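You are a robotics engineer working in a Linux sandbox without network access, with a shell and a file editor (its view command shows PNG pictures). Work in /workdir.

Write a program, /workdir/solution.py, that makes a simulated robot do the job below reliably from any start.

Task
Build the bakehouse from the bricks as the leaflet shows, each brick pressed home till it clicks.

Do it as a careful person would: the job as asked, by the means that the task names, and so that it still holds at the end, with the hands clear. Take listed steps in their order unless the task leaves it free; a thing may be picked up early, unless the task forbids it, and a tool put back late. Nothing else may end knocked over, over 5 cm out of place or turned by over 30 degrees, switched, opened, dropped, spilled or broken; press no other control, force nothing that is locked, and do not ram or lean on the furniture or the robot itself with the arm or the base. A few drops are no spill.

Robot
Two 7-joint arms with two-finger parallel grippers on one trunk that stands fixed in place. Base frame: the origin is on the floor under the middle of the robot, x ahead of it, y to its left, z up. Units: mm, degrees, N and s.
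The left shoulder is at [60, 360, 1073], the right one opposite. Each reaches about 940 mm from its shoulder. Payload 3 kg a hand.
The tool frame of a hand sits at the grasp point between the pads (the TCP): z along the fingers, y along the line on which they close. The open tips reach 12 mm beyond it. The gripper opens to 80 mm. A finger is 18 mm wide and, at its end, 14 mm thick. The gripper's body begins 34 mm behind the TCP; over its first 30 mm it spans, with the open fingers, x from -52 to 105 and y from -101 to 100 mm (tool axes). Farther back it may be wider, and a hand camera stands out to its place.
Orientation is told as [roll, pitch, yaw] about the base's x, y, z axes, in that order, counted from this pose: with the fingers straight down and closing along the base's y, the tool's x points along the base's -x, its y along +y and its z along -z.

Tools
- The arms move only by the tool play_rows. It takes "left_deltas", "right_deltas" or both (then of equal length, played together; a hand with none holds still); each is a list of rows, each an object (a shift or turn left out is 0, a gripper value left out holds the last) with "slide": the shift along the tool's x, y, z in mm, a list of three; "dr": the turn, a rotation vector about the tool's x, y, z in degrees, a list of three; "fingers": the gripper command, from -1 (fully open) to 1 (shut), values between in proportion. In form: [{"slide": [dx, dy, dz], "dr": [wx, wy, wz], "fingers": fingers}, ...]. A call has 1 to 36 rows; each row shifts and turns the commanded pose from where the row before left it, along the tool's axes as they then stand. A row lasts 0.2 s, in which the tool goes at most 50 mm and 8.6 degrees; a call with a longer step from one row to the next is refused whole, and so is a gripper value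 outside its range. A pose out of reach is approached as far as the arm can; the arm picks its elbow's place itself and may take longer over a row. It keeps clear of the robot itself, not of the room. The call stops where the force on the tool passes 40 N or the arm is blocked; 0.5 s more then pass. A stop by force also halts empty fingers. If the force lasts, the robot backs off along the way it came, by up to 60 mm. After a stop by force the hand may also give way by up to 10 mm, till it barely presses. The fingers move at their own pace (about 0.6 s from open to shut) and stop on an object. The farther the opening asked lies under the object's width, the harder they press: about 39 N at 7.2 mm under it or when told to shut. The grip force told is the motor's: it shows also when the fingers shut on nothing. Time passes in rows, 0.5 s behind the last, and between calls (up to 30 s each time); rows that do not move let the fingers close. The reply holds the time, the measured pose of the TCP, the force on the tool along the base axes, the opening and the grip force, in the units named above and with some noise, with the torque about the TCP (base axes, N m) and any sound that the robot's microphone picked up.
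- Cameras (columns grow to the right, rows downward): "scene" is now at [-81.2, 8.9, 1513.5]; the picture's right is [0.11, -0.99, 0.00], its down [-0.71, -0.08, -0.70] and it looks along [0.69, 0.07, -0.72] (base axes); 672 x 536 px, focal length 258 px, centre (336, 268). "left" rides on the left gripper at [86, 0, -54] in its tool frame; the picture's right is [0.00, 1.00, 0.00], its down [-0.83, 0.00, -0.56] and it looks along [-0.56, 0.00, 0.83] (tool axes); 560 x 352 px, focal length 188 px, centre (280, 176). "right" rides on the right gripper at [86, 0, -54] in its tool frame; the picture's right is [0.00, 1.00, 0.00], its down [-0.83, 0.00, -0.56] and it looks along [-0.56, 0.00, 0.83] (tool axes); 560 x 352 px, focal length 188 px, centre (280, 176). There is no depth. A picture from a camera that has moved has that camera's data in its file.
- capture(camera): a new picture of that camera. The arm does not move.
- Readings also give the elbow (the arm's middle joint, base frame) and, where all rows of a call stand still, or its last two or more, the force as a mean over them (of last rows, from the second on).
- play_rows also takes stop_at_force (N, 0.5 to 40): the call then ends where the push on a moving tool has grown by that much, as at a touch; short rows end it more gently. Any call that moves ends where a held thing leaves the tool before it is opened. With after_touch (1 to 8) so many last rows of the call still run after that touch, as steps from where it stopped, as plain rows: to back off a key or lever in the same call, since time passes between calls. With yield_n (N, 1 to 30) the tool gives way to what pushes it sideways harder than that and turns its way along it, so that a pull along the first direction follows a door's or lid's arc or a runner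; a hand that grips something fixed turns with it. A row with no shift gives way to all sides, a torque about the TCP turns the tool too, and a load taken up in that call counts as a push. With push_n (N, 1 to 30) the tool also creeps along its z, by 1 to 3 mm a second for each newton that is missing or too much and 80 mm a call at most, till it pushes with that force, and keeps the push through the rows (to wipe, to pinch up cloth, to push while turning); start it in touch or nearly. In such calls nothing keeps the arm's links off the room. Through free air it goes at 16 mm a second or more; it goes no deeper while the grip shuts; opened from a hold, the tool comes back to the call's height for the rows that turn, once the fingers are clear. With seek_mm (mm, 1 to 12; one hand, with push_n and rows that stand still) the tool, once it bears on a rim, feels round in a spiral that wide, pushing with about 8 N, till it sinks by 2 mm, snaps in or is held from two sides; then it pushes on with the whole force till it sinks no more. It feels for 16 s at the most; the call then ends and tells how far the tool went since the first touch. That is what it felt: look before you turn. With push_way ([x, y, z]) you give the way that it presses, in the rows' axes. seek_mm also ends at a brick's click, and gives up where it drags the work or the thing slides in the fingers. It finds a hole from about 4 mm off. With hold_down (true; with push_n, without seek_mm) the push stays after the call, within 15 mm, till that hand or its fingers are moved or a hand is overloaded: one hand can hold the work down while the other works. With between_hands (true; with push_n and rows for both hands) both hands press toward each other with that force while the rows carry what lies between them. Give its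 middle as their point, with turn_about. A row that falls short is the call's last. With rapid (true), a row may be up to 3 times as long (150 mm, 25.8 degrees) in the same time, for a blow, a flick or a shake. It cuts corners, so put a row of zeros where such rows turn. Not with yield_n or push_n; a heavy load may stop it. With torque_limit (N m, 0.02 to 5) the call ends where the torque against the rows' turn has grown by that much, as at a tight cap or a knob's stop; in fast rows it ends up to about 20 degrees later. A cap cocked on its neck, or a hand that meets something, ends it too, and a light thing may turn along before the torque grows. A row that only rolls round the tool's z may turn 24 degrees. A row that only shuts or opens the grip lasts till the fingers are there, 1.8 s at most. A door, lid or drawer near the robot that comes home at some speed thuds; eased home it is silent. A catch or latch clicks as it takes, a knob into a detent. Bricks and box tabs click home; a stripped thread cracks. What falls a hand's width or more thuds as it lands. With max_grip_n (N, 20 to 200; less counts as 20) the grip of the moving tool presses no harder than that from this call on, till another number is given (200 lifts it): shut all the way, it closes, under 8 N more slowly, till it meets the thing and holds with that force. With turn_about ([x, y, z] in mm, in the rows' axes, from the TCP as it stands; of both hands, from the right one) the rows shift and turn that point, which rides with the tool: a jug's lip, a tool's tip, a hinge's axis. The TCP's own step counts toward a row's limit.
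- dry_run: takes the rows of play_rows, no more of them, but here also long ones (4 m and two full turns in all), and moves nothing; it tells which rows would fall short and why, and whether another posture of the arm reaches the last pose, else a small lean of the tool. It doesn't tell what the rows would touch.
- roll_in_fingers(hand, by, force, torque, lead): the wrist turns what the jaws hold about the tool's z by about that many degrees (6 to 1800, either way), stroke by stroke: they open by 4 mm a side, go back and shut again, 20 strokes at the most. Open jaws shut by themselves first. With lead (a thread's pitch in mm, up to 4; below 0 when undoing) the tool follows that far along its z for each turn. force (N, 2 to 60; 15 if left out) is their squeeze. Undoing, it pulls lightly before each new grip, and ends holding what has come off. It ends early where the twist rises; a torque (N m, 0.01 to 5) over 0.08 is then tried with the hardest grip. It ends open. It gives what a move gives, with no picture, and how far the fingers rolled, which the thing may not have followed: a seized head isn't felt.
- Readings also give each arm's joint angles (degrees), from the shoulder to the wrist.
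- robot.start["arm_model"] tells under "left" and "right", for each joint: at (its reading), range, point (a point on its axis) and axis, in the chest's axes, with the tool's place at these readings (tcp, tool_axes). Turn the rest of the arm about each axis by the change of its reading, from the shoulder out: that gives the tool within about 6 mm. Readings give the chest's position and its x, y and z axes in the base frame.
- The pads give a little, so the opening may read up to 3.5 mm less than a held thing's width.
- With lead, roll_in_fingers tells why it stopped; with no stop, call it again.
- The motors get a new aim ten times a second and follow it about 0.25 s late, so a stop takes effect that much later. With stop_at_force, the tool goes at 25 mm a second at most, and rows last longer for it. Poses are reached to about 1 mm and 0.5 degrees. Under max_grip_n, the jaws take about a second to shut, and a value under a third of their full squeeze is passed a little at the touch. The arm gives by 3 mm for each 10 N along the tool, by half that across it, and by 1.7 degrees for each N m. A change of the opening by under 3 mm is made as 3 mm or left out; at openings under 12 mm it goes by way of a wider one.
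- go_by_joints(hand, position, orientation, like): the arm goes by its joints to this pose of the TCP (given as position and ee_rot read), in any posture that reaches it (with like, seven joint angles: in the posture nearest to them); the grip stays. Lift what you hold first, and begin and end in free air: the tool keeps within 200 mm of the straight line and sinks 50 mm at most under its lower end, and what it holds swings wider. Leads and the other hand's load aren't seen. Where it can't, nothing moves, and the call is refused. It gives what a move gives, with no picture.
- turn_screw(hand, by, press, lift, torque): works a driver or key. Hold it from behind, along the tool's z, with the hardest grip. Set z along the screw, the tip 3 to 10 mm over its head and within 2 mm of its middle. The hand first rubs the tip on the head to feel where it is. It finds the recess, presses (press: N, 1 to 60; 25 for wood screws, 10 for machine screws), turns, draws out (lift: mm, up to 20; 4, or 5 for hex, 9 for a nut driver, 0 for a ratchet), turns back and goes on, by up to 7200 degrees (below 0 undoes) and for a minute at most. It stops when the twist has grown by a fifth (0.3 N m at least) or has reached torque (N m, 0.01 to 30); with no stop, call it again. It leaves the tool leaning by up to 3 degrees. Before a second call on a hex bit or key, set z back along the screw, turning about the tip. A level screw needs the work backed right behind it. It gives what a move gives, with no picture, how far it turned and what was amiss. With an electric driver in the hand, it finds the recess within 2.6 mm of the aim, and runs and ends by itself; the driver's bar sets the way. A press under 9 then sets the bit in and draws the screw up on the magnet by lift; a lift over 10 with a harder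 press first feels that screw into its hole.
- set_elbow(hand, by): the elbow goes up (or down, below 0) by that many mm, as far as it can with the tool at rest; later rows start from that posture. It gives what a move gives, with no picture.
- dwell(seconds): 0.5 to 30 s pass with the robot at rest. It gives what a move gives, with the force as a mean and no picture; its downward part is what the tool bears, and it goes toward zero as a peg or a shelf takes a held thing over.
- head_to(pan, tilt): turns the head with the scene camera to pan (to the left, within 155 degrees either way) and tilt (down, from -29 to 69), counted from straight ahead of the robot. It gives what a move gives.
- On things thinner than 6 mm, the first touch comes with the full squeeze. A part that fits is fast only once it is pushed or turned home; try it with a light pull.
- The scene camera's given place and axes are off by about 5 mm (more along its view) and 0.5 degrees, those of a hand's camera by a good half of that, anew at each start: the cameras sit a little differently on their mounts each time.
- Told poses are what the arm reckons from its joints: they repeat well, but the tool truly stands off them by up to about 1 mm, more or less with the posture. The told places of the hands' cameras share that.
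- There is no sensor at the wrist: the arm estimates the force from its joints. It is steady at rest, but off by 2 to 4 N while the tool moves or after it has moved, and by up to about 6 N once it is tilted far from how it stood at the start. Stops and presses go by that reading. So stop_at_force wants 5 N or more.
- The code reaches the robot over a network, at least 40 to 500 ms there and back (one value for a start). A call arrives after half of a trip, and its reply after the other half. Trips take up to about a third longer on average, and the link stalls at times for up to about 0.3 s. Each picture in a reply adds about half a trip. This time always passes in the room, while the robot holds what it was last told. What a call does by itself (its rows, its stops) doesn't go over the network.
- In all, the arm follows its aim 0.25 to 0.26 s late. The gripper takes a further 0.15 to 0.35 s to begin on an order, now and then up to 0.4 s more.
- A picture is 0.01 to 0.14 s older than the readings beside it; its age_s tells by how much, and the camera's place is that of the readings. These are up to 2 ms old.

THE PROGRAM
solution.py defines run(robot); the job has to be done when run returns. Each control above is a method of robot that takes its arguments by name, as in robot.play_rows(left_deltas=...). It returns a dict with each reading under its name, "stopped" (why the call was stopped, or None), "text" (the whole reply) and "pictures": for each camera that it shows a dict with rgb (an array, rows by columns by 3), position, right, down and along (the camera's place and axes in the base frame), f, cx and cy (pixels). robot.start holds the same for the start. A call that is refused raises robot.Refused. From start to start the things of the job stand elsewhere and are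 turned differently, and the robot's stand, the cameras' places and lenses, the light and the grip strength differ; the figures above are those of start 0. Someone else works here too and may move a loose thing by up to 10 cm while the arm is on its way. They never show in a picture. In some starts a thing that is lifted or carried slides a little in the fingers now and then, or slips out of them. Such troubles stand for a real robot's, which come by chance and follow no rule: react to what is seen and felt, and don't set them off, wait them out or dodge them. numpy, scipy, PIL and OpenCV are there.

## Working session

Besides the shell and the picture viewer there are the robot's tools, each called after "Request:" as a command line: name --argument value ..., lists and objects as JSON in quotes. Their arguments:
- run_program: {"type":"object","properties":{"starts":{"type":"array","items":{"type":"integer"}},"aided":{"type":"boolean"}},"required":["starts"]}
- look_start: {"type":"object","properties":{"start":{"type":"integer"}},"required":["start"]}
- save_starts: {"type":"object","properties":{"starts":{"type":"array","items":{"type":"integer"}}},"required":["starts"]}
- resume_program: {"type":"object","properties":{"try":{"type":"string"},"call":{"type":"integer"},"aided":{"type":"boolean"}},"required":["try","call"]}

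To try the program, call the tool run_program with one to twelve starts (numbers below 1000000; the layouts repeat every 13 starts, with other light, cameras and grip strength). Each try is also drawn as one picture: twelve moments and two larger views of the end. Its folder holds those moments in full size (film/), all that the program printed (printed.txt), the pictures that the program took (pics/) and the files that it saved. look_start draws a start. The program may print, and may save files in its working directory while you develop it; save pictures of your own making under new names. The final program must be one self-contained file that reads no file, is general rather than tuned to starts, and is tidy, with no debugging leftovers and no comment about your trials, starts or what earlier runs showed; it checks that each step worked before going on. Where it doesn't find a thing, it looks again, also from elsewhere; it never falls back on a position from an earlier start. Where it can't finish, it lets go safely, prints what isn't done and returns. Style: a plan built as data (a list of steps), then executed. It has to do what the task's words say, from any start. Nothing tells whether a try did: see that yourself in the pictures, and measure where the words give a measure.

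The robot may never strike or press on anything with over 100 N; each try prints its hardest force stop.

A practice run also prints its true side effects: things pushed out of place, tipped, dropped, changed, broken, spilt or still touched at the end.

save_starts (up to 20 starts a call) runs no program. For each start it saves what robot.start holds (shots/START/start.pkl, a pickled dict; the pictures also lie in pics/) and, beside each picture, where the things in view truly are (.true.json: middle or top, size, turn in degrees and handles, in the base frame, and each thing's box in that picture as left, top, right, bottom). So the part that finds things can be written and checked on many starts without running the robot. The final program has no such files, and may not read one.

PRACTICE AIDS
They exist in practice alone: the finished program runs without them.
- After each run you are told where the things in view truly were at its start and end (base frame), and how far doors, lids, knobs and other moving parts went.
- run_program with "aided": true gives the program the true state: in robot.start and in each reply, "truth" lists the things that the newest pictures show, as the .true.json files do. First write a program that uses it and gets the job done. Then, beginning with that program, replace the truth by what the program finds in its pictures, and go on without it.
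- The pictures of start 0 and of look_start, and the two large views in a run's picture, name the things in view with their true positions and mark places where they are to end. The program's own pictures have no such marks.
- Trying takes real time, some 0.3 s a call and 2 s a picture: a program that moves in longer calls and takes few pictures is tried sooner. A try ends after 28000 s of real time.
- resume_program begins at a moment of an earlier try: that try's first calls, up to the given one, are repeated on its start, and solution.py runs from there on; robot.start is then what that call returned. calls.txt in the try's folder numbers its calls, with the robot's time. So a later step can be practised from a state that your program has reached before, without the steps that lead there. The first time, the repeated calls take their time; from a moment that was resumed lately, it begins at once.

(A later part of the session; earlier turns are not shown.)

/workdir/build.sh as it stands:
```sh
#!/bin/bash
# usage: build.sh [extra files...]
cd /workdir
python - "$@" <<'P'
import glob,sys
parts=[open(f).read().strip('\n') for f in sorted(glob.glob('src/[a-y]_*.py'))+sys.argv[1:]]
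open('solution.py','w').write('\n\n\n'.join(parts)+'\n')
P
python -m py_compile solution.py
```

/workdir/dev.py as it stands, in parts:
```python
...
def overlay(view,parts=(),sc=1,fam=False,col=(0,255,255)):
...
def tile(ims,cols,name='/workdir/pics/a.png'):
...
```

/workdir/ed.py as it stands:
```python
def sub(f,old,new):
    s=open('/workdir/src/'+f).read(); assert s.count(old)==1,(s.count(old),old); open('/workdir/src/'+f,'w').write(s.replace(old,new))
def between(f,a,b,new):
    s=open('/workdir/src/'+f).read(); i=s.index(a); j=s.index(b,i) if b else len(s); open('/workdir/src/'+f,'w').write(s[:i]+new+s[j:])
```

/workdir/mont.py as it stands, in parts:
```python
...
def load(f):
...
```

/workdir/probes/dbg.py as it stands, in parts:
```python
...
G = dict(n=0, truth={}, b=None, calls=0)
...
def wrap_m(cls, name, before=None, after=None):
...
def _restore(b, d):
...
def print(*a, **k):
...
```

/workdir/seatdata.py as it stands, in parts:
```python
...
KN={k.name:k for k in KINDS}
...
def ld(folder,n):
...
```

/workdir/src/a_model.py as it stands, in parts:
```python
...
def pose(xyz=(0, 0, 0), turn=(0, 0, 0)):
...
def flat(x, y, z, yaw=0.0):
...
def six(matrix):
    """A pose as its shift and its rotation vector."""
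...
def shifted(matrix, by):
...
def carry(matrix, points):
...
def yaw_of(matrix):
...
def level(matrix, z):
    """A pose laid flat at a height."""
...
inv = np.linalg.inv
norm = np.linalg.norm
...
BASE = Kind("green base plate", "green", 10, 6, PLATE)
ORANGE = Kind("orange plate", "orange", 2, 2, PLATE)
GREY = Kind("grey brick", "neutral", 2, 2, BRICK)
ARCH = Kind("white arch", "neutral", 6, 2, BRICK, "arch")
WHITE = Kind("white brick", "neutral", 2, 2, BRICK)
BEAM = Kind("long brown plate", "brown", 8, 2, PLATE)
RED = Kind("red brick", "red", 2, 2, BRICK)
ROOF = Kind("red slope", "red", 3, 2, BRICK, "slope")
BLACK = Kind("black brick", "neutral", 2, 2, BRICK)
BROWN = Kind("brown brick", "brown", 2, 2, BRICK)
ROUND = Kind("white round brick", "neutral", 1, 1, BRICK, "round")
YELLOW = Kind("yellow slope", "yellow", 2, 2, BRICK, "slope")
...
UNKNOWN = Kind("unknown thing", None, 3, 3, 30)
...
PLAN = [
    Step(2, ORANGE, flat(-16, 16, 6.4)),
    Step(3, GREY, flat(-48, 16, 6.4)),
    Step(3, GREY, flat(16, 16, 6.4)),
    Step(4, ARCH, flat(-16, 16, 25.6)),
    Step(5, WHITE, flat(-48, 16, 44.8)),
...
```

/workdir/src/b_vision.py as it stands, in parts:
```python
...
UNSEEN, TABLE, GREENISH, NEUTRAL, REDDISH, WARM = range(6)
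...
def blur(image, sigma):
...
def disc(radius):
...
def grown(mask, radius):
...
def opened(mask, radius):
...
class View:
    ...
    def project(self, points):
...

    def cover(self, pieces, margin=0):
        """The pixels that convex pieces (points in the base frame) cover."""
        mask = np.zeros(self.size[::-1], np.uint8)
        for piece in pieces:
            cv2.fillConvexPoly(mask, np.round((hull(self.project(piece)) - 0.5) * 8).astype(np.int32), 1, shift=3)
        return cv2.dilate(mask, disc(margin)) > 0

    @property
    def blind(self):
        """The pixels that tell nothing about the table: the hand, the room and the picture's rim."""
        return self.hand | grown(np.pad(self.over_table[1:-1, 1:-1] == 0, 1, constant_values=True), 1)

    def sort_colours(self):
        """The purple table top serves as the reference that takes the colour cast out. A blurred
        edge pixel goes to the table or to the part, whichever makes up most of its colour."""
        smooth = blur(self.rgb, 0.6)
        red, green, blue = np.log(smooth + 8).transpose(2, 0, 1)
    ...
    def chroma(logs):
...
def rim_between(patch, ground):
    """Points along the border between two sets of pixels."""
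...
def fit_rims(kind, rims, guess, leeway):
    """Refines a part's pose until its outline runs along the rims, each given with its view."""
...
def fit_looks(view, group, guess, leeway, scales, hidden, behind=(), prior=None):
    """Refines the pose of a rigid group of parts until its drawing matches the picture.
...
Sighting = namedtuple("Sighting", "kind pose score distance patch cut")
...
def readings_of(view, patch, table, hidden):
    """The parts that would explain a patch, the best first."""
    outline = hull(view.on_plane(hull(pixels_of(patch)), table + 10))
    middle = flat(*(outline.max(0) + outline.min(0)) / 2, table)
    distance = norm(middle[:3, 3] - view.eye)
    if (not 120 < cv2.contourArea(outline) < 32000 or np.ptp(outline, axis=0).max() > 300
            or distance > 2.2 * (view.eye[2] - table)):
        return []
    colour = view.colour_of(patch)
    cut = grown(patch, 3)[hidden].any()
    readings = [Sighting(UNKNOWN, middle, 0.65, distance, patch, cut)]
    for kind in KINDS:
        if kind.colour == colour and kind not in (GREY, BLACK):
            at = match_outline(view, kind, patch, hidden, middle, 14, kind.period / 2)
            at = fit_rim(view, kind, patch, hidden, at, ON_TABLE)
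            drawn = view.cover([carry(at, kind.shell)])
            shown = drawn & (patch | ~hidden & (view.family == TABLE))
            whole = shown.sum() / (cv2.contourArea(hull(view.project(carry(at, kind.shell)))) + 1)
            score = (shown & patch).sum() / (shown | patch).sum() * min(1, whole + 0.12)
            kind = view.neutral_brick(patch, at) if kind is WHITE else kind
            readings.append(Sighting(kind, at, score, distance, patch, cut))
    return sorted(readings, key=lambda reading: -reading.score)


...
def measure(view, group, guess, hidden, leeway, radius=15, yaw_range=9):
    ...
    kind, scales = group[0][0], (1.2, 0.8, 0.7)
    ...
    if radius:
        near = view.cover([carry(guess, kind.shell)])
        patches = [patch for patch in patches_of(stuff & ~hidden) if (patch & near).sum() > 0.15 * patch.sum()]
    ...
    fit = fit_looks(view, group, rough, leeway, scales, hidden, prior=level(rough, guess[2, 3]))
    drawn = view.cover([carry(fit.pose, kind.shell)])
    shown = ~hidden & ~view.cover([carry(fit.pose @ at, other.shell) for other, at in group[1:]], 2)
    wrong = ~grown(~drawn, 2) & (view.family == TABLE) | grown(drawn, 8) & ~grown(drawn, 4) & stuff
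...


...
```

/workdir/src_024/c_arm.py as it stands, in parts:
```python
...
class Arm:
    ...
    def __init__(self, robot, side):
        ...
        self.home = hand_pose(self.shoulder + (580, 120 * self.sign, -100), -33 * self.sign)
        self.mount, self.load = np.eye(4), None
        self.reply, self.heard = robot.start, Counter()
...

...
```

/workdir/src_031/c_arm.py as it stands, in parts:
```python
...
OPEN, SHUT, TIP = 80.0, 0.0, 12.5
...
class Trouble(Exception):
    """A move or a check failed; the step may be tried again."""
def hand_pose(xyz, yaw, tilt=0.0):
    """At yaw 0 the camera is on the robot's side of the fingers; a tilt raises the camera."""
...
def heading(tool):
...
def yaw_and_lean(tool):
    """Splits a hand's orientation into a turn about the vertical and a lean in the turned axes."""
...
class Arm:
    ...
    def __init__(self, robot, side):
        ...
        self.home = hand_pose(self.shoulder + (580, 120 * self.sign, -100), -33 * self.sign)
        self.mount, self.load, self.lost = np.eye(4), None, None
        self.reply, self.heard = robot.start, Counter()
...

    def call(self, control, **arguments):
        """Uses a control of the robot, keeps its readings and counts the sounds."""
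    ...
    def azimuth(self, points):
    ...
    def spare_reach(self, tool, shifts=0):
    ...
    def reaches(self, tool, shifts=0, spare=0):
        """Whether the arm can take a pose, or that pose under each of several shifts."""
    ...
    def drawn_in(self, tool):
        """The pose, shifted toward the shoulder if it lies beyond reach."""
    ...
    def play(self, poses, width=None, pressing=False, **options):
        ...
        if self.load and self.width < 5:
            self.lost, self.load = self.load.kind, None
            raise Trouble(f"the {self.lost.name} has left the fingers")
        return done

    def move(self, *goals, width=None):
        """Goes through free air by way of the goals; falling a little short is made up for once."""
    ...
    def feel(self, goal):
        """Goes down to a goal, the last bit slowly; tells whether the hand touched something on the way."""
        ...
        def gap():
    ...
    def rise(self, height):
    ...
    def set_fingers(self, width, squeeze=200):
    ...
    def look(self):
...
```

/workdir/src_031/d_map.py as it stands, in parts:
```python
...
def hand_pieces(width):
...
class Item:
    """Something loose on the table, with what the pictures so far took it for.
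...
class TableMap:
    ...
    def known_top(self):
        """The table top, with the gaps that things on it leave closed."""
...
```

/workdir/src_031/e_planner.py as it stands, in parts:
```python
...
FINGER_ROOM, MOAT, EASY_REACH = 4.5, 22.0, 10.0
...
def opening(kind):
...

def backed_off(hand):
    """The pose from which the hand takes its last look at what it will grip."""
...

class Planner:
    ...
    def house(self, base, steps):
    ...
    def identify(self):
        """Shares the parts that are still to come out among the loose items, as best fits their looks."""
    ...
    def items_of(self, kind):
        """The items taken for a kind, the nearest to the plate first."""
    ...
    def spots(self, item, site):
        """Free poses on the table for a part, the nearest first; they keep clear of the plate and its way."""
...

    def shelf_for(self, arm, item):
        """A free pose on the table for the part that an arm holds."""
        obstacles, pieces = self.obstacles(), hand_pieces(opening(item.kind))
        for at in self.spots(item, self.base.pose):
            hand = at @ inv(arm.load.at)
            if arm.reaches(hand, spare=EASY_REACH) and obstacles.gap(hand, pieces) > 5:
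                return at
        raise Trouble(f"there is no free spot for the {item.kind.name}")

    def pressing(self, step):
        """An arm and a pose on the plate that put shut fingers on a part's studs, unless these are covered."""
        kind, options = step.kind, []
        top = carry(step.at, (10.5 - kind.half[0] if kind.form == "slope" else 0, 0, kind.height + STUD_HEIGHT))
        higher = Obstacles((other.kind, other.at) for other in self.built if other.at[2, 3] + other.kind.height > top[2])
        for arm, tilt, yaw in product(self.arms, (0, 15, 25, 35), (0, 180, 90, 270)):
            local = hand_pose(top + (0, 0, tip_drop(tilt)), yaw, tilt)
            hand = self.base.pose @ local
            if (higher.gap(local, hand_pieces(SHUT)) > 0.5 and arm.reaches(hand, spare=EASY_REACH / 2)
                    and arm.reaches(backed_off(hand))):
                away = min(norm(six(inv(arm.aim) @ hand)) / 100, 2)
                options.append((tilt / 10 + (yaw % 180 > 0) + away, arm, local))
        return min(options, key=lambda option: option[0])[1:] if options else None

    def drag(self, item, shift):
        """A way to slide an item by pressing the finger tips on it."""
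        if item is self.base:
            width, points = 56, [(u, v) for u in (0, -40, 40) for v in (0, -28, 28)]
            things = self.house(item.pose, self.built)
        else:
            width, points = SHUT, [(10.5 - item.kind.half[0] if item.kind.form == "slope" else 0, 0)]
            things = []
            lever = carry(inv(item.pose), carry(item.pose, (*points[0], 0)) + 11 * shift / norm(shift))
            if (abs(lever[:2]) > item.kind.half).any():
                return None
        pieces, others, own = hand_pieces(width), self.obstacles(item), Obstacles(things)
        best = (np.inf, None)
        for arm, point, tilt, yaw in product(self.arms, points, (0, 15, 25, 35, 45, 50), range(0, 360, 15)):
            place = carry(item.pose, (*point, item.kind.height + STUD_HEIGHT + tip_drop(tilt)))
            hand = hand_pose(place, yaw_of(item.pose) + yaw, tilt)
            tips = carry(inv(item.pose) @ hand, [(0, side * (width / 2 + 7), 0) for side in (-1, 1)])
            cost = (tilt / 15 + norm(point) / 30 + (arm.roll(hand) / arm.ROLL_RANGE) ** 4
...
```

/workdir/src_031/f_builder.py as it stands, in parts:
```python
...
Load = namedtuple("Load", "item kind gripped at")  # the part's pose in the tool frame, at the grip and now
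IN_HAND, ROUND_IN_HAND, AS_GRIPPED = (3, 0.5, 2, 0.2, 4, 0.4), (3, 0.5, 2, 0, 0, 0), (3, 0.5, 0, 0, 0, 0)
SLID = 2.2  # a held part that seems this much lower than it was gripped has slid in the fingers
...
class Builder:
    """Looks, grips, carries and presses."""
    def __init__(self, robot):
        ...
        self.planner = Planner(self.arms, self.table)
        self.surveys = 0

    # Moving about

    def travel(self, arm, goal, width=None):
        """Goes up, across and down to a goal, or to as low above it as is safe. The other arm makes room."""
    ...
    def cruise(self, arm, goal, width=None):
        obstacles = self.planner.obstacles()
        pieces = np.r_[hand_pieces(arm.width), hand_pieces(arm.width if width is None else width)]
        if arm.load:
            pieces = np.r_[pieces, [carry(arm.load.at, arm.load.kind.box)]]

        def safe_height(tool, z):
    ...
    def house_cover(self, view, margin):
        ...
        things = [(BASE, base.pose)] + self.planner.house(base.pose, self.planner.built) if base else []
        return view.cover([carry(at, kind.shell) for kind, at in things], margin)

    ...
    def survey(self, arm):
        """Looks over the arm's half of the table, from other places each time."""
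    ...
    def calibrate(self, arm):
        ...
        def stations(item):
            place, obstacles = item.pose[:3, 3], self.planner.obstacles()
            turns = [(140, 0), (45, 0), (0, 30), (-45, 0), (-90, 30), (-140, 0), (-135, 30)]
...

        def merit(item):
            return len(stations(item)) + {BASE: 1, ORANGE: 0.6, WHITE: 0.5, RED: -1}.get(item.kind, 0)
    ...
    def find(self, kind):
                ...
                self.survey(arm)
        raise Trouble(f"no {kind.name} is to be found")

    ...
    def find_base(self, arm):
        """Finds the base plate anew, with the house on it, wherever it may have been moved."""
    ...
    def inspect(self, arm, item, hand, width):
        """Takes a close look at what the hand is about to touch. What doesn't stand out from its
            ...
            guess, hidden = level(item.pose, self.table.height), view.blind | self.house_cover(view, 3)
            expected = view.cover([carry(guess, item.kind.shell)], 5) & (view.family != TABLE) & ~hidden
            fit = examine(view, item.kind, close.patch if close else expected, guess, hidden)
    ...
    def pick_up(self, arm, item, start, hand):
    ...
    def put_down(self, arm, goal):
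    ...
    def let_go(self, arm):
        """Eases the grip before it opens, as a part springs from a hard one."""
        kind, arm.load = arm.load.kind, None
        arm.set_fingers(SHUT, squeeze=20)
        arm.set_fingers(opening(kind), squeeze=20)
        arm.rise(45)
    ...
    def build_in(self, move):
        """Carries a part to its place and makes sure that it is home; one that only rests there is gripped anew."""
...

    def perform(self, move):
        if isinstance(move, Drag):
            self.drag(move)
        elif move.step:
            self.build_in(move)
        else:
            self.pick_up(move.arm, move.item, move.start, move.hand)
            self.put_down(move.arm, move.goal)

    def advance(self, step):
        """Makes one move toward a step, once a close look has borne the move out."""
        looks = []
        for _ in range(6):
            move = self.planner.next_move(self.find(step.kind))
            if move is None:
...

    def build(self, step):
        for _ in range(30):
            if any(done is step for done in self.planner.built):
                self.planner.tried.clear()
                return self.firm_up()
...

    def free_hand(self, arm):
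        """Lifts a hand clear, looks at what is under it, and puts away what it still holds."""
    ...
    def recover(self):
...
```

```bash
cd /workdir && python - <<'P'
from ed import *
s=open('src/b_vision.py').read().rstrip('\n')
s+='''


FAMILIES = {"neutral": {NEUTRAL}, "red": {REDDISH}, "brown": {WARM, REDDISH}, "orange": {WARM}, "yellow": {WARM}}


class Search:
    """Several views in which to find a stray part among known ones. It may lie any way up, also on the house."""

    def __init__(self, views, kind, parts):
        self.views, self.kind, self.parts = views, kind, parts
        self.signs = [self.signs_in(view) for view in views]

    def signs_in(self, view):
        """For each pixel: 1 if it may show the stray, -1 if it doesn't, 0 if there is no telling."""
        families = FAMILIES[self.kind.colour]
        alike = [(kind, at) for kind, at in self.parts if FAMILIES.get(kind.colour, families) & families]
        unexplained = ~view.parts_cover(self.parts, 3) | np.isin(view.family, list(families)) & ~view.parts_cover(alike, 3)
        ground = (view.family == TABLE) | (view.family == GREENISH)
        stray = opened(unexplained & ~ground & (view.chroma(view.logs)[0] > -0.2), 2)
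        return np.select([view.blind, ground, stray], [0, -1, 1], 0)

    def trace(self, points):
        """Of some points, the middle of those where the views best agree on the stray; None if they don't."""
        votes = np.zeros(len(points))
        for view, sign in zip(self.views, self.signs):
            pixels = np.clip(view.project(points), 0, view.size - 1).astype(int)
            votes += blur(np.float32(np.where(sign < 0, -1.5, sign)), 2)[pixels[:, 1], pixels[:, 0]]
        near = norm(points - points[np.argmax(votes)], axis=1) < 30
        return points[near & (votes > 0.8 * votes.max())].mean(0) if votes.max() > 1.3 else None

    def outlines(self, place):
        """The poses round a place, clearly unlike each other, in which the stray's outline fits the views."""
        kind = self.kind
        ball = place + (norm(kind.middle - kind.box[0]) + 6) * Rotation.create_group("I").apply((0, 0.3, 0.95))
        patches = [(sign > 0) & view.cover([ball]) for view, sign in zip(self.views, self.signs)]
        rims = [(view, rim_between(grown(patch, 1) & (sign >= 0), sign < 0)[::3])
                for view, patch, sign in zip(self.views, patches, self.signs)]

        def overlap(at):
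            drawn = [view.parts_cover([(kind, at)]) & (sign != 0) for view, sign in zip(self.views, self.signs)]
            return np.logical_and(drawn, patches).sum() / (np.logical_or(drawn, patches).sum() + 1)

        turns = [(0, pitch, 0) for pitch in range(0, 360 if kind.form == "slope" else 181, 45)]
        turns += [(90, 0, 0), (-90, 0, 0)] * (kind.period > 90)
        starts = [flat(*place, yaw) @ pose(turn=turn) @ pose(-kind.middle) for turn in turns for yaw in range(0, 360, 30)]
        fits = [fit_rims(kind, rims, at, (10, 10, 10, 30, 30, 30)) for at in sorted(starts, key=overlap)[-40:]]
        fits = sorted(((overlap(at), at) for at in fits), key=lambda fit: -fit[0])
        poses = []
        for score, at in fits:
            stances = [stance for other in poses for stance in kind.stances(other)]
            if score > max(0.6, fits[0][0] - 0.1) and all(norm(six(inv(stance) @ at)[3:]) > 25 for stance in stances):
                poses.append(at)
        return poses[:8]

    def fit(self, place):
        """The stray's pose round a place; which way up it lies is told by its looks. None if nothing fits."""
        hidden = [view.blind | view.parts_cover(self.parts, 2) & (sign <= 0) for view, sign in zip(self.views, self.signs)]
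        best = (np.inf, None)
        for at in self.outlines(place):
            for scales in ((1.8, 1.2), (0.9,)):
                fits = []
                for view, mask in zip(self.views, hidden):
                    fits.append(fit_looks(view, [(self.kind, np.eye(4))], at, (1, 1, 1, 2, 2, 2), scales, mask))
                    at = fits[-1].pose
            misfit = np.mean([fit.misfit for fit in fits]) - 0.03 * (at[2, 2] > 0.98)
            best = min(best, (misfit, at), key=lambda option: option[0])
        return best[1]
'''
open('src/b_vision.py','w').write(s)
sub('b_vision.py','''    @property
    def blind(self):''','''    def parts_cover(self, parts, margin=0):
        return self.cover([carry(at, kind.shell) for kind, at in parts], margin)

    @property
    def blind(self):''')
sub('b_vision.py','''            drawn = view.cover([carry(at, kind.shell)])
            shown = drawn''','''            drawn = view.parts_cover([(kind, at)])
            shown = drawn''')
sub('b_vision.py','''        near = view.cover([carry(guess, kind.shell)])''','''        near = view.parts_cover([(kind, guess)])''')
sub('b_vision.py','''    drawn = view.cover([carry(fit.pose, kind.shell)])
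    shown = ~hidden & ~view.cover([carry(fit.pose @ at, other.shell) for other, at in group[1:]], 2)''','''    drawn = view.parts_cover([(kind, fit.pose)])
    shown = ~hidden & ~view.parts_cover([(other, fit.pose @ at) for other, at in group[1:]], 2)''')
sub('f_builder.py','''        return view.cover([carry(at, kind.shell) for kind, at in things], margin)''','''        return view.parts_cover(things, margin)''')
sub('f_builder.py','''view.cover([carry(guess, item.kind.shell)], 5)''','''view.parts_cover([(item.kind, guess)], 5)''')

# arm stations
s=open('src/c_arm.py').read().rstrip('\n')
s+='''

    def stations(self, place):
        """Poses from which the camera sees what stands on a place from all round."""
        turns = ((-135, 30), (-140, 0), (-90, 30), (-45, 0), (0, 30), (45, 0), (140, 0))
        poses = [hand_pose(place + (0, 0, 12), self.azimuth(place) + self.sign * (roll + self.ROLL_MIDDLE), tilt)
                 @ pose((10, 0, -65 - tilt)) for roll, tilt in turns]
        return [tool for tool in poses if self.spare_reach(tool) < 290]
'''
open('src/c_arm.py','w').write(s)
between('f_builder.py','''            place, obstacles = item.pose[:3, 3], self.planner.obstacles()''','''        def merit(item):''','''            obstacles = self.planner.obstacles()
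            return [tool for tool in arm.stations(item.pose[:3, 3])
                    if arm.reaches(tool, spare=5) and obstacles.gap(tool, hand_pieces(SHUT)) > 15]

''')

# planner
sub('e_planner.py','''def backed_off(hand):''','''def set_down(kind, held):
    """The most nearly upright pose at the origin in which a hand can set a held part on a top without touching that."""
    options = [pose(turn=(180, 0, 0))]
    for tilt in range(-35, 51):
        hand = hand_pose((0, 0, 0), 0, tilt)
        part = hand @ held
        foot = np.r_[carry(part, kind.middle)[:2], carry(part, kind.shell)[:, 2].min()]
        if carry(hand, hand_pieces(SHUT))[..., 2].min() > foot[2] - 1:
            options.append(flat(0, 0, 0, -yaw_of(part)) @ shifted(part, -foot))
    return max(options, key=lambda at: at[2, 2])


def backed_off(hand):''')
between('e_planner.py','    def shelf_for(self','    def pressing(self','''    def shelf_for(self, arm, item):
        """A free pose on the table for the part that an arm holds. One that won't stand yet is laid
        with its studs toward the arm, which can then turn it further."""
        obstacles, pieces = self.obstacles(), hand_pieces(arm.width + 2 * FINGER_ROOM)
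        rest = set_down(item.kind, arm.load.at)
        for spot in self.spots(item, self.base.pose):
            at = spot @ rest
            hand, inward = at @ inv(arm.load.at), (arm.shoulder - spot[:3, 3])[:2]
            if ((at[2, 2] > 0.9 or at[:2, 2] @ inward >= 0) and arm.reaches(hand, spare=EASY_REACH)
                    and obstacles.gap(hand, pieces) > 5):
                return at
        raise Trouble(f"there is no free spot for the {item.kind.name}")

    def haunts(self):
        """Points all over the table and the house at which a fallen part may lie."""
        rows, columns = np.nonzero(cv2.erode(self.table.known_top(), disc(5)))
        places = self.table.CORNER + self.table.CELL * np.c_[columns, rows]
        over_house = norm(places - self.base.pose[:2, 3], axis=1) < norm(BASE.half)
        return np.concatenate([np.pad(places[over_house | (z < 36)], ((0, 0), (0, 1)), constant_values=self.table.height + z)
                               for z in range(6, 132, 6)])

    def rescue(self, kind, at):
        """An arm, a hand pose and an opening that grip a fallen part so that it can be turned most nearly upright."""
        obstacles, options = self.obstacles(), []
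        for turn, tilt in product(range(0, 360, min(kind.period, 90)), (-30, -25, -15, 0, 15, 30, 40, 45, 50)):
            across = (at @ flat(0, 0, 0, turn + 90))[:3, 0]
            width = 2 * (kind.half[turn % 180 == 0] + FINGER_ROOM + 1)
            if abs(across[2]) > 0.45 or width > OPEN:
                continue
            pieces, yaw = hand_pieces(width), np.degrees(np.arctan2(-across[0], across[1]))
            for lift in range(0, 11, 2):
                hand = hand_pose(carry(at, kind.middle) + (0, 0, lift), yaw, tilt) @ pose((0, 0, -3.75))
                if (carry(hand, pieces)[..., 2].min() > self.table.height + 0.5 and obstacles.gap(hand, pieces) > 0.5
                        and carry(inv(hand) @ at, kind.shell)[:, 2].min() > -31):
                    lean = np.degrees(np.arccos(min(set_down(kind, inv(hand) @ at)[2, 2], 1)))
                    cost = lean + abs(tilt) / 10 + lift / 2 + 10 * abs(across[2])
                    options += [(cost + max(0, 3 - arm.spare_reach(hand) / 20), arm, hand, width) for arm in self.arms
                                if arm.reaches(hand) and arm.reaches(shifted(hand, (0, 0, 40)))]
                    break
        return min(options, key=lambda option: option[0])[1:] if options else None

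''')

# builder
sub('f_builder.py','''        self.surveys = 0
''','''        self.surveys = 0
        self.stray = None
''')
sub('f_builder.py','''IN_HAND, ROUND_IN_HAND''','''Stray = namedtuple("Stray", "kind others")  # a part that is off the map, and the items that are surely not that part
IN_HAND, ROUND_IN_HAND''')
sub('f_builder.py','''        raise Trouble(f"no {kind.name} is to be found")''','''        self.lose_track(kind, *self.planner.items_of(kind))
        raise Trouble(f"no {kind.name} is to be found")

    def lose_track(self, kind, *suspects):
        self.stray = Stray(kind, [item for item in self.planner.loose if item.wanted and item not in suspects])''')
sub('f_builder.py','''        kind, arm.load = arm.load.kind, None
        arm.set_fingers(SHUT, squeeze=20)
        arm.set_fingers(opening(kind), squeeze=20)''','''        arm.load = None
        arm.set_fingers(SHUT, squeeze=20)
        arm.set_fingers(arm.width + 2 * FINGER_ROOM + 0.5, squeeze=20)''')
between('f_builder.py','    def perform(self','    def advance(self','''    def perform(self, move):
        """Makes a move. If it fails half way, its part counts as a stray."""
        if move.item.wanted and move.item is not self.planner.base:
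            self.lose_track(move.item.kind, move.item)
        if isinstance(move, Drag):
            self.drag(move)
        elif move.step:
            self.build_in(move)
        else:
            self.pick_up(move.arm, move.item, move.start, move.hand)
            self.put_down(move.arm, move.goal)
        self.stray = None

''')
sub('f_builder.py','''    def build(self, step):
        for _ in range(30):''','''    def build(self, step):
        if self.stray:
            self.retrieve()
        for _ in range(30):''')
sub('f_builder.py','''    def free_hand(self, arm):''','''    def search(self, views):
        """Takes whatever may be the stray off the map, and sets up a search for it in some views."""
        kind, others = self.stray
        self.table.items = [item for item in self.planner.loose
                            if item in others or item.wanted and item.kind.colour != kind.colour]
        parts = [(item.kind, item.pose) for item in self.planner.loose]
        return Search(views, kind, parts + self.planner.house(self.planner.base.pose, self.planner.built))

    def look_round(self, place):
        """The stray's pose, from close looks at a place from all round; None if it isn't there."""
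        arm, views = min(self.arms, key=lambda arm: abs(norm((place - arm.shoulder)[:2]) - 620)), []
        for tool in arm.stations(place - (0, 0, 12)):
            self.travel(arm, arm.drawn_in(tool), SHUT)
            views.append(arm.look())
        search = self.search(views)
        place = search.trace(place + np.mgrid[-45:46:3, -45:46:3, -21:22:3].reshape(3, -1).T)
        return None if place is None else search.fit(place)

    def stand_up(self, item, at):
        """Takes a fallen part to a free spot and turns it toward upright; returns where it then is."""
        rescue = self.planner.rescue(item.kind, at)
        if not rescue:
            raise Trouble(f"the {item.kind.name} lies where no grip gets at it")
        arm, hand, width = rescue
        self.travel(arm, shifted(hand, (0, 0, 40)), width)
        arm.feel(hand)
        arm.set_fingers(SHUT)
        held = inv(arm.tool) @ at
        arm.load = Load(item, item.kind, held, held)
        arm.rise(40)
        goal = self.planner.shelf_for(arm, item)
        self.put_down(arm, goal)
        return carry(goal, item.kind.middle)

    def retrieve(self):
        """Finds the stray, however it lies, and sees to it that it stands upright on the table."""
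        kind = self.stray.kind
        self.find_base(min(self.arms, key=lambda arm: norm(arm.shoulder - self.planner.base.pose[:3, 3])))
        place = self.search([view for arm in self.arms for view in self.survey(arm)]).trace(self.planner.haunts())
        for _ in range(5):
            at = None if place is None else self.look_round(place)
            if at is None:
                break
            item = Item(Sighting(kind, level(at, self.table.height), 1.0, 150, None, False))
            if at[2, 2] > 0.98 and at[2, 3] < self.table.height + 4:
                self.table.items.append(item)
                break
            print(f"Standing the fallen {kind.name} up.")
            place = self.stand_up(item, at)
        self.stray = None

    def free_hand(self, arm):''')
sub('c_arm.py','''        self.mount, self.load, self.lost = np.eye(4), None, None''','''        self.mount, self.load = np.eye(4), None''')
sub('c_arm.py','''            self.lost, self.load = self.load.kind, None
            raise Trouble(f"the {self.lost.name} has left the fingers")''','''            lost, self.load = self.load.kind, None
            raise Trouble(f"the {lost.name} has left the fingers")''')
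P
cat > probes/drops.py <<'P'
import json
NAMES = {ORANGE: 'orange', GREY: 'grey', ARCH: 'white two-by-six', WHITE: 'white two-by-two', BEAM: 'brown two-by-eight', RED: 'red two-by-two', ROOF: 'red two-by-three', BLACK: 'black', BROWN: 'brown two-by-two', ROUND: 'white round', YELLOW: 'yellow'}
OUT = []
def true_stray(kind, place):
    ts = [t for t in G['truth'] if t['name'].startswith(NAMES[kind])]
    return min(ts, key=lambda t: norm(t['centre'] - place), default=None)
_fit = Search.fit
def _f(self, place):
    t0 = time.process_time()
    at = _fit(self, place)
    t = true_stray(self.kind, place)
    OUT.append(dict(kind=self.kind.name, first=G['n'] - len(self.views), count=len(self.views), truth=t, place=place, at=at, items=[(k.name, a) for k, a in self.parts]))
    pickle.dump(OUT, open('drops.pkl', 'wb'))
    print('  fit', len(OUT) - 1, at is not None and (carry(at, self.kind.middle).round().tolist(), round(np.degrees(np.arccos(min(1, at[2, 2]))))), 'true', t and (t['centre'], t.get('tilt', 0)), 'cpu', round(time.process_time() - t0))
    return at
Search.fit = _f
wrap_m(Planner, 'rescue', after=lambda r, p, kind, at: print('  rescue', r and (r[0].side, round(heading(r[1])), yaw_and_lean(r[1])[1][1].round(), 'lean after', round(np.degrees(np.arccos(min(1, set_down(kind, inv(r[1]) @ at)[2, 2])))))))
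def run(robot):
    cfg = json.load(open('/workdir/drops.json'))
    rng = np.random.default_rng(cfg['seed'])
    b = Builder(robot)
    _restore(b, pickle.load(open(cfg['state'], 'rb')))
    G['n'] = 0
    try:
     for kn in cfg['kinds']:
        kind = globals()[kn]
        try:
            b.planner.identify()
            items = b.planner.items_of(kind)
            if not items: print('none', kn); continue
            item = items[0]
            picks = b.planner.picks(kind, item.pose, b.planner.obstacles(item))
            if not picks: print('no pick', kn); continue
            p = picks[0]
            b.inspect(p.arm, item, p.start @ p.grip.hand, opening(kind))
            p = b.planner.picks(kind, item.pose, b.planner.obstacles(item))[0]
            arm = p.arm
            b.lose_track(kind, item)
            b.pick_up(arm, item, p.start, p.start @ p.grip.hand)
            base = b.planner.base.pose
            target = carry(base, (rng.uniform(-85, 85), rng.uniform(-55, 55), 0))
            top = b.table.height + max([s.at[2, 3] + s.kind.height for s in b.planner.built] + [6]) + 45
            way = (target - arm.aim[:3, 3]) * (1, 1, 0); way /= norm(way)
            yaw = heading(arm.aim) + rng.uniform(-40, 40)
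            b.travel(arm, arm.drawn_in(hand_pose((*(target - 55 * way)[:2], top), yaw)))
            arm.set_fingers(SHUT, squeeze=20)
            rows = [{'slide': (arm.aim[:3, :3].T @ way * 12).tolist(), 'dr': [0, 0, 2]} for _ in range(6)]
            rows[2]['fingers'] = 1 - (opening(kind) + 6) / 40
            for r in rows: arm.aim = arm.aim @ pose(r['slide'], r['dr'])
            arm.load = None
            arm.call('play_rows', **{arm.side + '_deltas': rows}); arm.aim = arm.tool
            print('DROP', kn, 'aim', carry(inv(base), target)[:2].round(), 'c', G['calls'])
        except Trouble as e:
            print('trouble', e)
        b.recover()
        for _ in range(3):
            try:
                if b.stray: b.retrieve()
            except Trouble as e:
                print('trouble', e); b.recover()
        b.stray = None
    except Exception:
        print(traceback.format_exc())
P
grep -h STATE runs/031_start102/log.txt | head -30 | tr '\n' ';'
```

```text
STATE c50 built 0 next orange plate;STATE c63 built 0 next orange plate;STATE c77 built 0 next orange plate;STATE c88 built 0 next orange plate;STATE c118 built 1 next grey brick;STATE c140 built 2 next grey brick;STATE c174 built 3 next white arch;STATE c202 built 4 next white brick;STATE c224 built 5 next white brick;STATE c253 built 6 next long brown plate;STATE c278 built 7 next red brick;STATE c302 built 8 next red slope;STATE c325 built 9 next red slope;STATE c349 built 10 next black brick;STATE c369 built 11 next brown brick;STATE c400 built 12 next white round brick;STATE c421 built 13 next yellow slope;
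```

```bash
cd /workdir && echo '{"seed":2,"state":"/workdir/runs/031_start102/s0174.pkl","kinds":["WHITE","ROOF","BLACK","ROUND","YELLOW","BROWN"]}' > drops.json && ./build.sh probes/dbg.py probes/drops.py
```

```text
(no output)
```

Request:
resume_program --try "031_start102" --call 174 --aided true

```text
start 102: the program ran to its end; ended at 1400 s after 398 calls; force stops 0; side effects: none; picture: runs/032_start102/film.png
truly, at the start (base frame, mm): green base plate middle [800.0, -92.0, 745.0], turned 136.0 degrees; orange two-by-two building plate middle [788.0, 176.0, 745.0], turned 21.0 degrees; grey two-by-two brick middle [658.0, -24.0, 752.0], turned 164.0 degrees; grey two-by-two brick middle [656.0, -105.0, 752.0], turned -80.0 degrees; white two-by-six arch brick middle [803.0, 434.0, 752.0], turned 31.0 degrees; white two-by-two brick middle [692.0, -384.0, 752.0], turned -48.0 degrees; white two-by-two brick middle [737.0, 41.0, 752.0], turned -56.0 degrees; brown two-by-eight building plate middle [626.0, 174.0, 745.0], turned -97.0 degrees; red two-by-two brick middle [733.0, -322.0, 752.0], turned 131.0 degrees; red two-by-three sloped brick middle [595.0, -130.0, 752.0], turned 12.0 degrees; red two-by-three sloped brick middle [850.0, -318.0, 752.0], turned -14.0 degrees; black two-by-two brick middle [743.0, -229.0, 752.0], turned -60.0 degrees; brown two-by-two brick middle [634.0, 361.0, 752.0], turned 4.0 degrees; yellow two-by-two sloped brick middle [665.0, -262.0, 752.0], turned -47.0 degrees; white round brick middle [770.0, 279.0, 752.0], turned -31.0 degrees
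truly, at the end (base frame, mm): green base plate middle [682.0, 7.0, 745.0], turned 135.0 degrees; orange two-by-two building plate middle [682.0, 30.0, 752.0], turned -45.0 degrees; grey two-by-two brick middle [704.0, 7.0, 758.0], turned -45.0 degrees; grey two-by-two brick middle [659.0, 52.0, 758.0], turned -45.0 degrees; white two-by-two brick middle [692.0, -384.0, 752.0], turned -48.0 degrees; white two-by-two brick middle [586.0, -38.0, 752.0], turned -45.0 degrees; brown two-by-eight building plate middle [626.0, 174.0, 745.0], turned -97.0 degrees; red two-by-two brick middle [733.0, -322.0, 752.0], turned 131.0 degrees; red two-by-three sloped brick middle [736.0, 133.0, 752.0], turned 56.0 degrees; red two-by-three sloped brick middle [850.0, -318.0, 752.0], turned -14.0 degrees; black two-by-two brick middle [614.0, -106.0, 752.0], turned -89.0 degrees; brown two-by-two brick middle [741.0, 68.0, 752.0], turned 13.0 degrees; yellow two-by-two sloped brick middle [661.0, 15.0, 769.0], turned -132.0 degrees; white round brick middle [657.0, -14.0, 758.0], turned 152.0 degrees; brick leaflet middle [1040.0, -153.0, 873.0], turned -94.0 degrees
DROP WHITE aim [-41. -22.] c 185
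  fit 0 ([586.0, -38.0, 752.0], 1) true ([586.0, -38.0, 752.0], 0) cpu 5
DROP ROOF aim [-69.  11.] c 228
  fit 1 ([631.0, 47.0, 773.0], 43) true ([630.0, 47.0, 773.0], 42) cpu 8
Standing the fallen red slope up.
  rescue ('left', 21, np.float64(-0.0), 'lean after', 9)
  fit 2 ([737.0, 133.0, 751.0], 1) true ([736.0, 133.0, 752.0], 0) cpu 7
DROP BLACK aim [-53. -49.] c 302
  fit 3 ([612.0, 18.0, 761.0], 1) true ([611.0, 18.0, 762.0], 0) cpu 6
Standing the fallen black brick up.
  rescue ('left', -179, np.float64(-0.0), 'lean after', 0)
  fit 4 ([615.0, -107.0, 751.0], 2) true ([614.0, -106.0, 752.0], 0) cpu 2
DROP ROUND aim [27.  7.] c 373
  fit 5 False true ([657.0, -14.0, 758.0], 87) cpu 2
DROP YELLOW aim [-11.  19.] c 417
  fit 6 ([653.0, -2.0, 759.0], 92) true ([661.0, 15.0, 769.0], 78) cpu 6
Standing the fallen yellow slope up.
  rescue None
trouble the yellow slope lies where no grip gets at it
  fit 7 ([650.0, -5.0, 760.0], 83) true ([661.0, 15.0, 769.0], 78) cpu 6
Standing the fallen yellow slope up.
  rescue None
trouble the yellow slope lies where no grip gets at it
  fit 8 ([656.0, -3.0, 764.0], 52) true ([661.0, 15.0, 769.0], 78) cpu 6
Standing the fallen yellow slope up.
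  rescue None
trouble the yellow slope lies where no grip gets at it
DROP BROWN aim [23. 51.] c 537
  fit 9 ([741.0, 68.0, 750.0], 1) true ([741.0, 68.0, 752.0], 0) cpu 5
```

```bash
cd /workdir && cat > t37.py <<'P'
from seatdata import *
KN[UNKNOWN.name]=UNKNOWN
def case(F,i):
    d=pickle.load(open(F+'/drops.pkl','rb'))[i]
    views=[ld(F,d['first']+n)[0] for n in range(d['count'])]
    return d,Search(views,KN[d['kind']],[(KN[n],at) for n,at in d['items']])
if __name__=='__main__':
  F=glob.glob(f'runs/{sys.argv[1]}_*')[0]
  ims=[]
  for i in sys.argv[2:]:
    d,S=case(F,int(i)); c=np.array(d['truth']['centre'],float)
    p=S.trace(d['place']+np.mgrid[-45:46:3,-45:46:3,-21:22:3].reshape(3,-1).T); at=S.fit(p); print(d['place'],p,c)
    for mode in (0,1):
      row=[]
      for v,s in zip(S.views,S.signs):
        if mode: im=cv2.resize((v.rgb[...,::-1]*0.6+np.array([(60,0,0),(0,0,0),(0,100,100)])[s+1]).astype(np.uint8),None,fx=2,fy=2,interpolation=cv2.INTER_NEAREST)
        else: im=overlay(v,[(S.kind,at)] if at is not None else [],2)[::-1,::-1]
        q=np.clip(v.project(c).astype(int),45,v.size-45)*2
        row.append(im[q[1]-90:q[1]+90,q[0]-90:q[0]+90][::-1,::-1])
      ims+=row+[row[0]*0]*(7-len(row))
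  tile(ims,7)
P
export OMP_NUM_THREADS=1 OPENBLAS_NUM_THREADS=1; python t37.py 032 5 6
```

```text
[624.15 221.57 747.15] [624.07 221.65 746.72] [657. -14. 758.]
[659.16  -3.87 757.71] [659.58  -0.92 758.04] [661.  15. 769.]
```

View /workdir/pics/a.png

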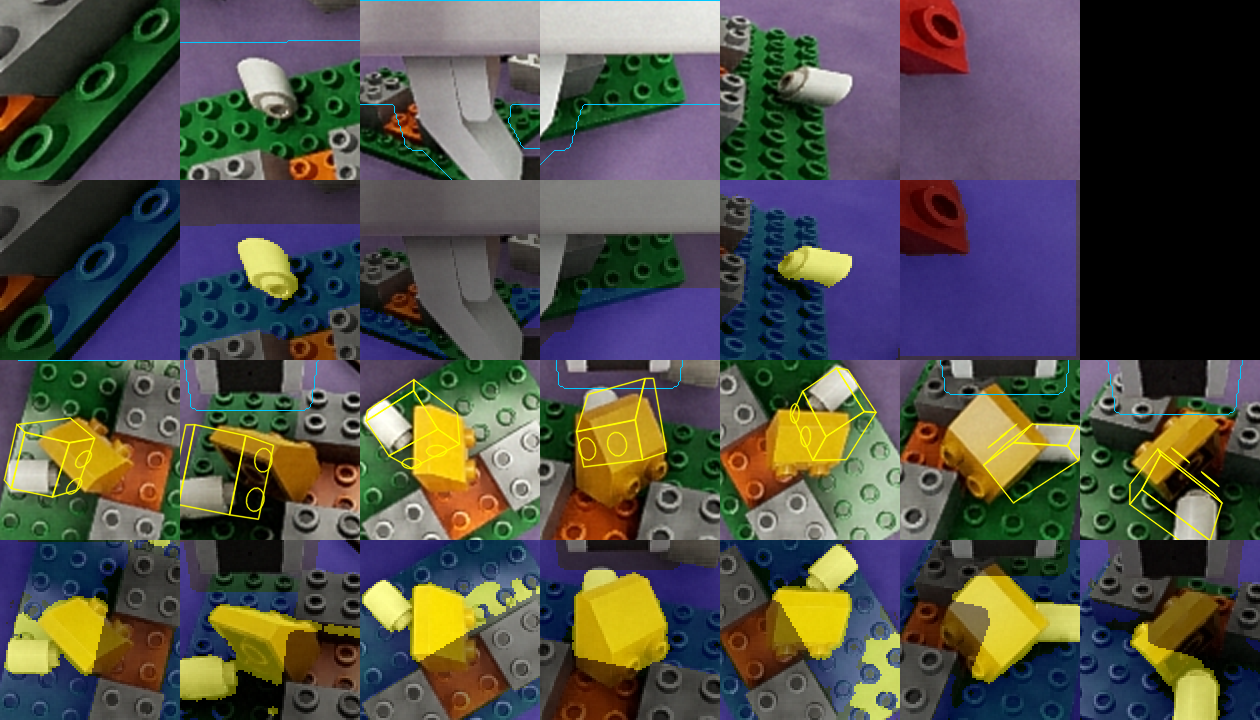

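```bash
cd /workdir && export OMP_NUM_THREADS=1 OPENBLAS_NUM_THREADS=1; python - <<'P'
import pickle,numpy as np
D=pickle.load(open('runs/032_start102/drops.pkl','rb'))
for i in (0,3,4,5,6): print(i,[(n[:8],a[:2,3].round().tolist()) for n,a in D[i]['items']][:-3])
P
grep MAP runs/032_start102/log.txt | cut -c1-600 | head -4
```

```text
0 [('red slop', [852.0, -320.0]), ('white ro', [770.0, 278.0]), ('white ar', [803.0, 437.0]), ('black br', [746.0, -230.0]), ('red bric', [734.0, -324.0]), ('white br', [693.0, -385.0]), ('yellow s', [666.0, -263.0]), ('brown br', [635.0, 361.0]), ('long bro', [627.0, 175.0]), ('red slop', [596.0, -129.0])]
3 [('red slop', [850.0, -319.0]), ('white ro', [770.0, 278.0]), ('white ar', [803.0, 435.0]), ('red bric', [733.0, -323.0]), ('white br', [692.0, -387.0]), ('yellow s', [666.0, -262.0]), ('brown br', [637.0, 369.0]), ('long bro', [625.0, 175.0]), ('white br', [587.0, -39.0]), ('red slop', [737.0, 133.0])]
4 [('red slop', [850.0, -319.0]), ('white ro', [770.0, 278.0]), ('white ar', [803.0, 435.0]), ('red bric', [733.0, -323.0]), ('white br', [692.0, -387.0]), ('yellow s', [666.0, -262.0]), ('brown br', [637.0, 369.0]), ('long bro', [625.0, 175.0]), ('white br', [587.0, -39.0]), ('red slop', [737.0, 133.0])]
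5 [('red slop', [850.0, -319.0]), ('white ar', [803.0, 435.0]), ('red bric', [733.0, -323.0]), ('white br', [693.0, -385.0]), ('yellow s', [666.0, -262.0]), ('brown br', [635.0, 362.0]), ('long bro', [625.0, 172.0]), ('white br', [587.0, -39.0]), ('red slop', [737.0, 133.0]), ('black br', [616.0, -107.0])]
6 [('red slop', [850.0, -319.0]), ('white ar', [804.0, 434.0]), ('red bric', [733.0, -323.0]), ('white br', [693.0, -383.0]), ('brown br', [635.0, 360.0]), ('long bro', [625.0, 172.0]), ('white br', [587.0, -39.0]), ('red slop', [737.0, 133.0]), ('black br', [616.0, -107.0])]
MAP 739.75 [('red slope', [851.0, -321.0], 0.83, 1), ('white round brick', [770.0, 278.0], 0.86, 1), ('white arch', [803.0, 434.0], 0.76, 1), ('black brick', [746.0, -230.0], 0.87, 1), ('red brick', [736.0, -327.0], 0.87, 1), ('white brick', [692.0, -387.0], 0.8, 1), ('yellow slope', [666.0, -263.0], 0.86, 1), ('brown brick', [636.0, 358.0], 0.59, 1), ('long brown plate', [627.0, 173.0], 0.81, 1), ('red slope', [596.0, -129.0], 0.86, 1), ('white brick', [587.0, -37.0], 0.69, 1)]
MAP 739.75 [('red slope', [852.0, -320.0], 0.88, 1), ('white round brick', [770.0, 278.0], 0.89, 1), ('white arch', [803.0, 437.0], 0.84, 1), ('black brick', [746.0, -230.0], 0.9, 1), ('red brick', [734.0, -324.0], 0.9, 1), ('white brick', [693.0, -385.0], 0.87, 1), ('yellow slope', [666.0, -263.0], 0.9, 1), ('brown brick', [636.0, 366.0], 0.82, 1), ('long brown plate', [629.0, 174.0], 0.87, 1), ('white brick', [587.0, -39.0], 0.72, 1)]
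MAP 739.75 [('red slope', [850.0, -319.0], 0.91, 1), ('white round brick', [770.0, 278.0], 0.9, 1), ('white arch', [804.0, 434.0], 0.88, 1), ('red brick', [733.0, -323.0], 0.81, 1), ('white brick', [693.0, -384.0], 0.88, 1), ('yellow slope', [666.0, -262.0], 0.91, 1), ('brown brick', [637.0, 369.0], 0.83, 1), ('long brown plate', [625.0, 175.0], 0.9, 1), ('white brick', [587.0, -39.0], 0.71, 1), ('red slope', [737.0, 133.0], 0.8, 1)]
MAP 739.75 [('red slope', [850.0, -319.0], 0.92, 1), ('white arch', [803.0, 435.0], 0.89, 1), ('red brick', [733.0, -323.0], 0.86, 1), ('white brick', [692.0, -387.0], 0.89, 1), ('yellow slope', [666.0, -262.0], 0.92, 1), ('brown brick', [637.0, 369.0], 0.82, 1), ('long brown plate', [625.0, 172.0], 0.91, 1), ('white brick', [587.0, -39.0], 0.71, 1), ('red slope', [737.0, 133.0], 0.9, 1), ('black brick', [616.0, -107.0], 0.8, 1)]
```

```bash
cd /workdir && python - <<'P'
from ed import *
between('b_vision.py','    def signs_in(self','    def outlines(self','''    def signs_in(self, view):
        """For each pixel: 1 if it may show the stray, -1 if it doesn't, 0 if there is no telling."""
        families = FAMILIES[self.kind.colour]
        alike = [(kind, at) for kind, at in self.parts if FAMILIES.get(kind.colour, families) & families]
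        stray = np.isin(view.family, list(families)) & (view.chroma(view.logs)[0] > -0.14) & ~view.parts_cover(alike, 4)
        return np.select([view.blind, np.isin(view.family, (TABLE, GREENISH)), opened(stray, 2)], [0, -1, 1], 0)

    def trace(self, points):
        """The places among some points at which the views agree on the stray, the likeliest first."""
        votes = np.zeros(len(points))
        for view, sign in zip(self.views, self.signs):
            pixels = np.clip(view.project(points), 0, view.size - 1).astype(int)
            votes += blur(np.float32(np.where(sign < 0, -1.5, sign)), 2)[pixels[:, 1], pixels[:, 0]]
        places = []
        while votes.max() > 1.1 and len(places) < 3:
            near = norm(points - points[np.argmax(votes)], axis=1) < 35
            places.append(points[near & (votes > 0.8 * votes.max())].mean(0))
            votes[near] = 0
        return places

''')
between('f_builder.py','''        place = search.trace(place''','''    def stand_up''','''        places = search.trace(place + np.mgrid[-45:46:3, -45:46:3, -21:22:3].reshape(3, -1).T)
        return next((at for place in places if (at := search.fit(place)) is not None), None)

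''')
between('f_builder.py','''        place = self.search([view for arm''','''            if at is None:''','''        places = self.search([view for arm in self.arms for view in self.survey(arm)]).trace(self.planner.haunts())
        for _ in range(5):
            at = next((at for place in places if (at := self.look_round(place)) is not None), None)
''')
sub('f_builder.py','''            place = self.stand_up(item, at)''','''            places = [self.stand_up(item, at)]''')
P
cat > t36.py <<'P'
from t37 import *
for run in sys.argv[1:]:
  F=glob.glob(f'runs/{run}_*')[0]
  D=pickle.load(open(F+'/drops.pkl','rb'))
  for i,d in enumerate(D):
    if 'count' not in d:
        vs=[ld(F,d['first']+n) for n in range(5)]; x=vs[0][1]
        S=Search([v for v,_ in vs],KN[d['kind']],[(KN[n],at) for n,at in d['items']]+[(s.kind,x['base']@s.at) for s in PLAN[:x['built']]])
    else: d,S=case(F,i)
    if not d['truth']: continue
    c=np.array(d['truth']['centre'],float)
    ps=S.trace(np.array(d['place'],float)+np.mgrid[-45:46:3,-45:46:3,-21:22:3].reshape(3,-1).T)
    at=S.fit(ps[0]) if ps else None
    print(run,i,d['kind'][:12],len(ps),*((carry(at,S.kind.middle)-c,'tilt',round(np.degrees(np.arccos(min(1,at[2,2])))),d['truth'].get('tilt',0),'z',at[:3,2]) if at is not None else ['None']))
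P
export OMP_NUM_THREADS=1 OPENBLAS_NUM_THREADS=1; python t36.py 029 > /tmp/a.txt & python t36.py 032; wait; cat /tmp/a.txt
python - <<'P'
from t37 import *
d,S=case('runs/032_start102',5)
vs=[ld('runs/032_start102',d['first']-6+n) for n in range(6)]
S=Search([v for v,_ in vs],S.kind,S.parts)
print(S.trace(np.mgrid[570:900:5,-500:500:5,6:36:6].reshape(3,-1).T+(0,0,740)))
P
```

```text
032 0 white brick 2 [ 0.47 -0.19 -0.29] tilt 1 0 z [-0.01  0.01  1.  ]
032 1 red slope 3 [ 0.88 -0.35 -0.14] tilt 43 42 z [-0.67 -0.1   0.74]
032 2 red slope 3 [ 1.3  -0.35 -0.98] tilt 1 0 z [-0.01  0.01  1.  ]
032 3 black brick 1 [ 0.73 -0.63 -0.55] tilt 1 0 z [0.   0.01 1.  ]
032 4 black brick 2 [ 0.89 -0.39 -1.21] tilt 2 0 z [-0.03  0.    1.  ]
032 5 white round  2 None
032 6 yellow slope 3 [ 1.41 -0.16 -0.18] tilt 80 78 z [-0.3   0.94  0.17]
032 7 yellow slope 3 [ 0.6  -0.36  0.7 ] tilt 80 78 z [-0.31  0.93  0.18]
032 8 yellow slope 1 [ 1.13 -0.64 -0.04] tilt 80 78 z [-0.28  0.94  0.18]
032 9 brown brick 2 [ 0.28 -0.26 -1.46] tilt 1 0 z [-0.01  0.01  1.  ]
029 0 brown brick 2 [ 2.93 -2.19 -1.43] tilt 91 90 z [ 0.91 -0.41 -0.02]
029 1 brown brick 1 [-0.81 -0.29 -1.25] tilt 90 90 z [0.46 0.89 0.  ]
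029 2 brown brick 2 [-1.25  0.09 -1.42] tilt 90 90 z [ 0.08  1.   -0.  ]
029 3 black brick 1 [ 0.28 -0.31 -0.21] tilt 14 14 z [-0.02 -0.24  0.97]
029 4 black brick 2 [-0.78 -1.05 -1.88] tilt 88 90 z [ 0.96 -0.27  0.03]
029 5 black brick 2 [-0.43 -0.19 -0.94] tilt 89 90 z [-0.17 -0.98  0.02]
029 6 yellow slope 1 [-0.79 -0.18  0.68] tilt 90 90 z [-0.3  -0.95  0.  ]
029 7 yellow slope 1 [-0.04 -0.07 -0.02] tilt 90 90 z [-0.82 -0.57  0.01]
029 8 white round  1 [ 0.07  0.18 -0.26] tilt 116 115 z [ 0.35  0.82 -0.44]
[array([636.48, 215.16, 752.  ]), array([656.79, -15.  , 758.  ]), array([637.5 , 370.62, 753.25])]
```

```bash
cd /workdir && python - <<'P'
from ed import *
sub('b_vision.py','''"brown": {WARM, REDDISH}, ''','''"brown": {WARM, REDDISH, NEUTRAL}, ''')
P
export OMP_NUM_THREADS=1 OPENBLAS_NUM_THREADS=1; python t36.py 029 | head -3
grep -h STATE runs/031_start106/log.txt | head -30 | cut -d' ' -f2,4 | tr '\n' ';'
echo '{"seed":3,"state":"/workdir/runs/031_start106/s0273.pkl","kinds":["BROWN","ROUND","YELLOW","BLACK","ROOF","RED","ROOF"]}' > drops.json
```

```text
029 0 brown brick 2 [ 3.24 -2.5  -1.51] tilt 90 90 z [ 0.91 -0.42  0.01]
029 1 brown brick 1 [-2.58 -3.   -2.13] tilt 94 90 z [-0.46 -0.89 -0.08]
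029 2 brown brick 1 [-1.19  0.01 -1.65] tilt 90 90 z [ 0.08  1.   -0.  ]
c52 0;c62 0;c70 0;c84 0;c115 1;c139 2;c161 3;c183 4;c206 5;c226 6;c250 7;c278 8;c302 9;c324 10;c344 11;c368 12;c390 13;
```

```bash
cd /workdir && echo '{"seed":3,"state":"/workdir/runs/031_start106/s0250.pkl","kinds":["BROWN","ROUND","YELLOW","BLACK","ROOF","RED","ROOF","BROWN","BLACK"]}' > drops.json && ./build.sh probes/dbg.py probes/drops.py
```

```text
(no output)
```

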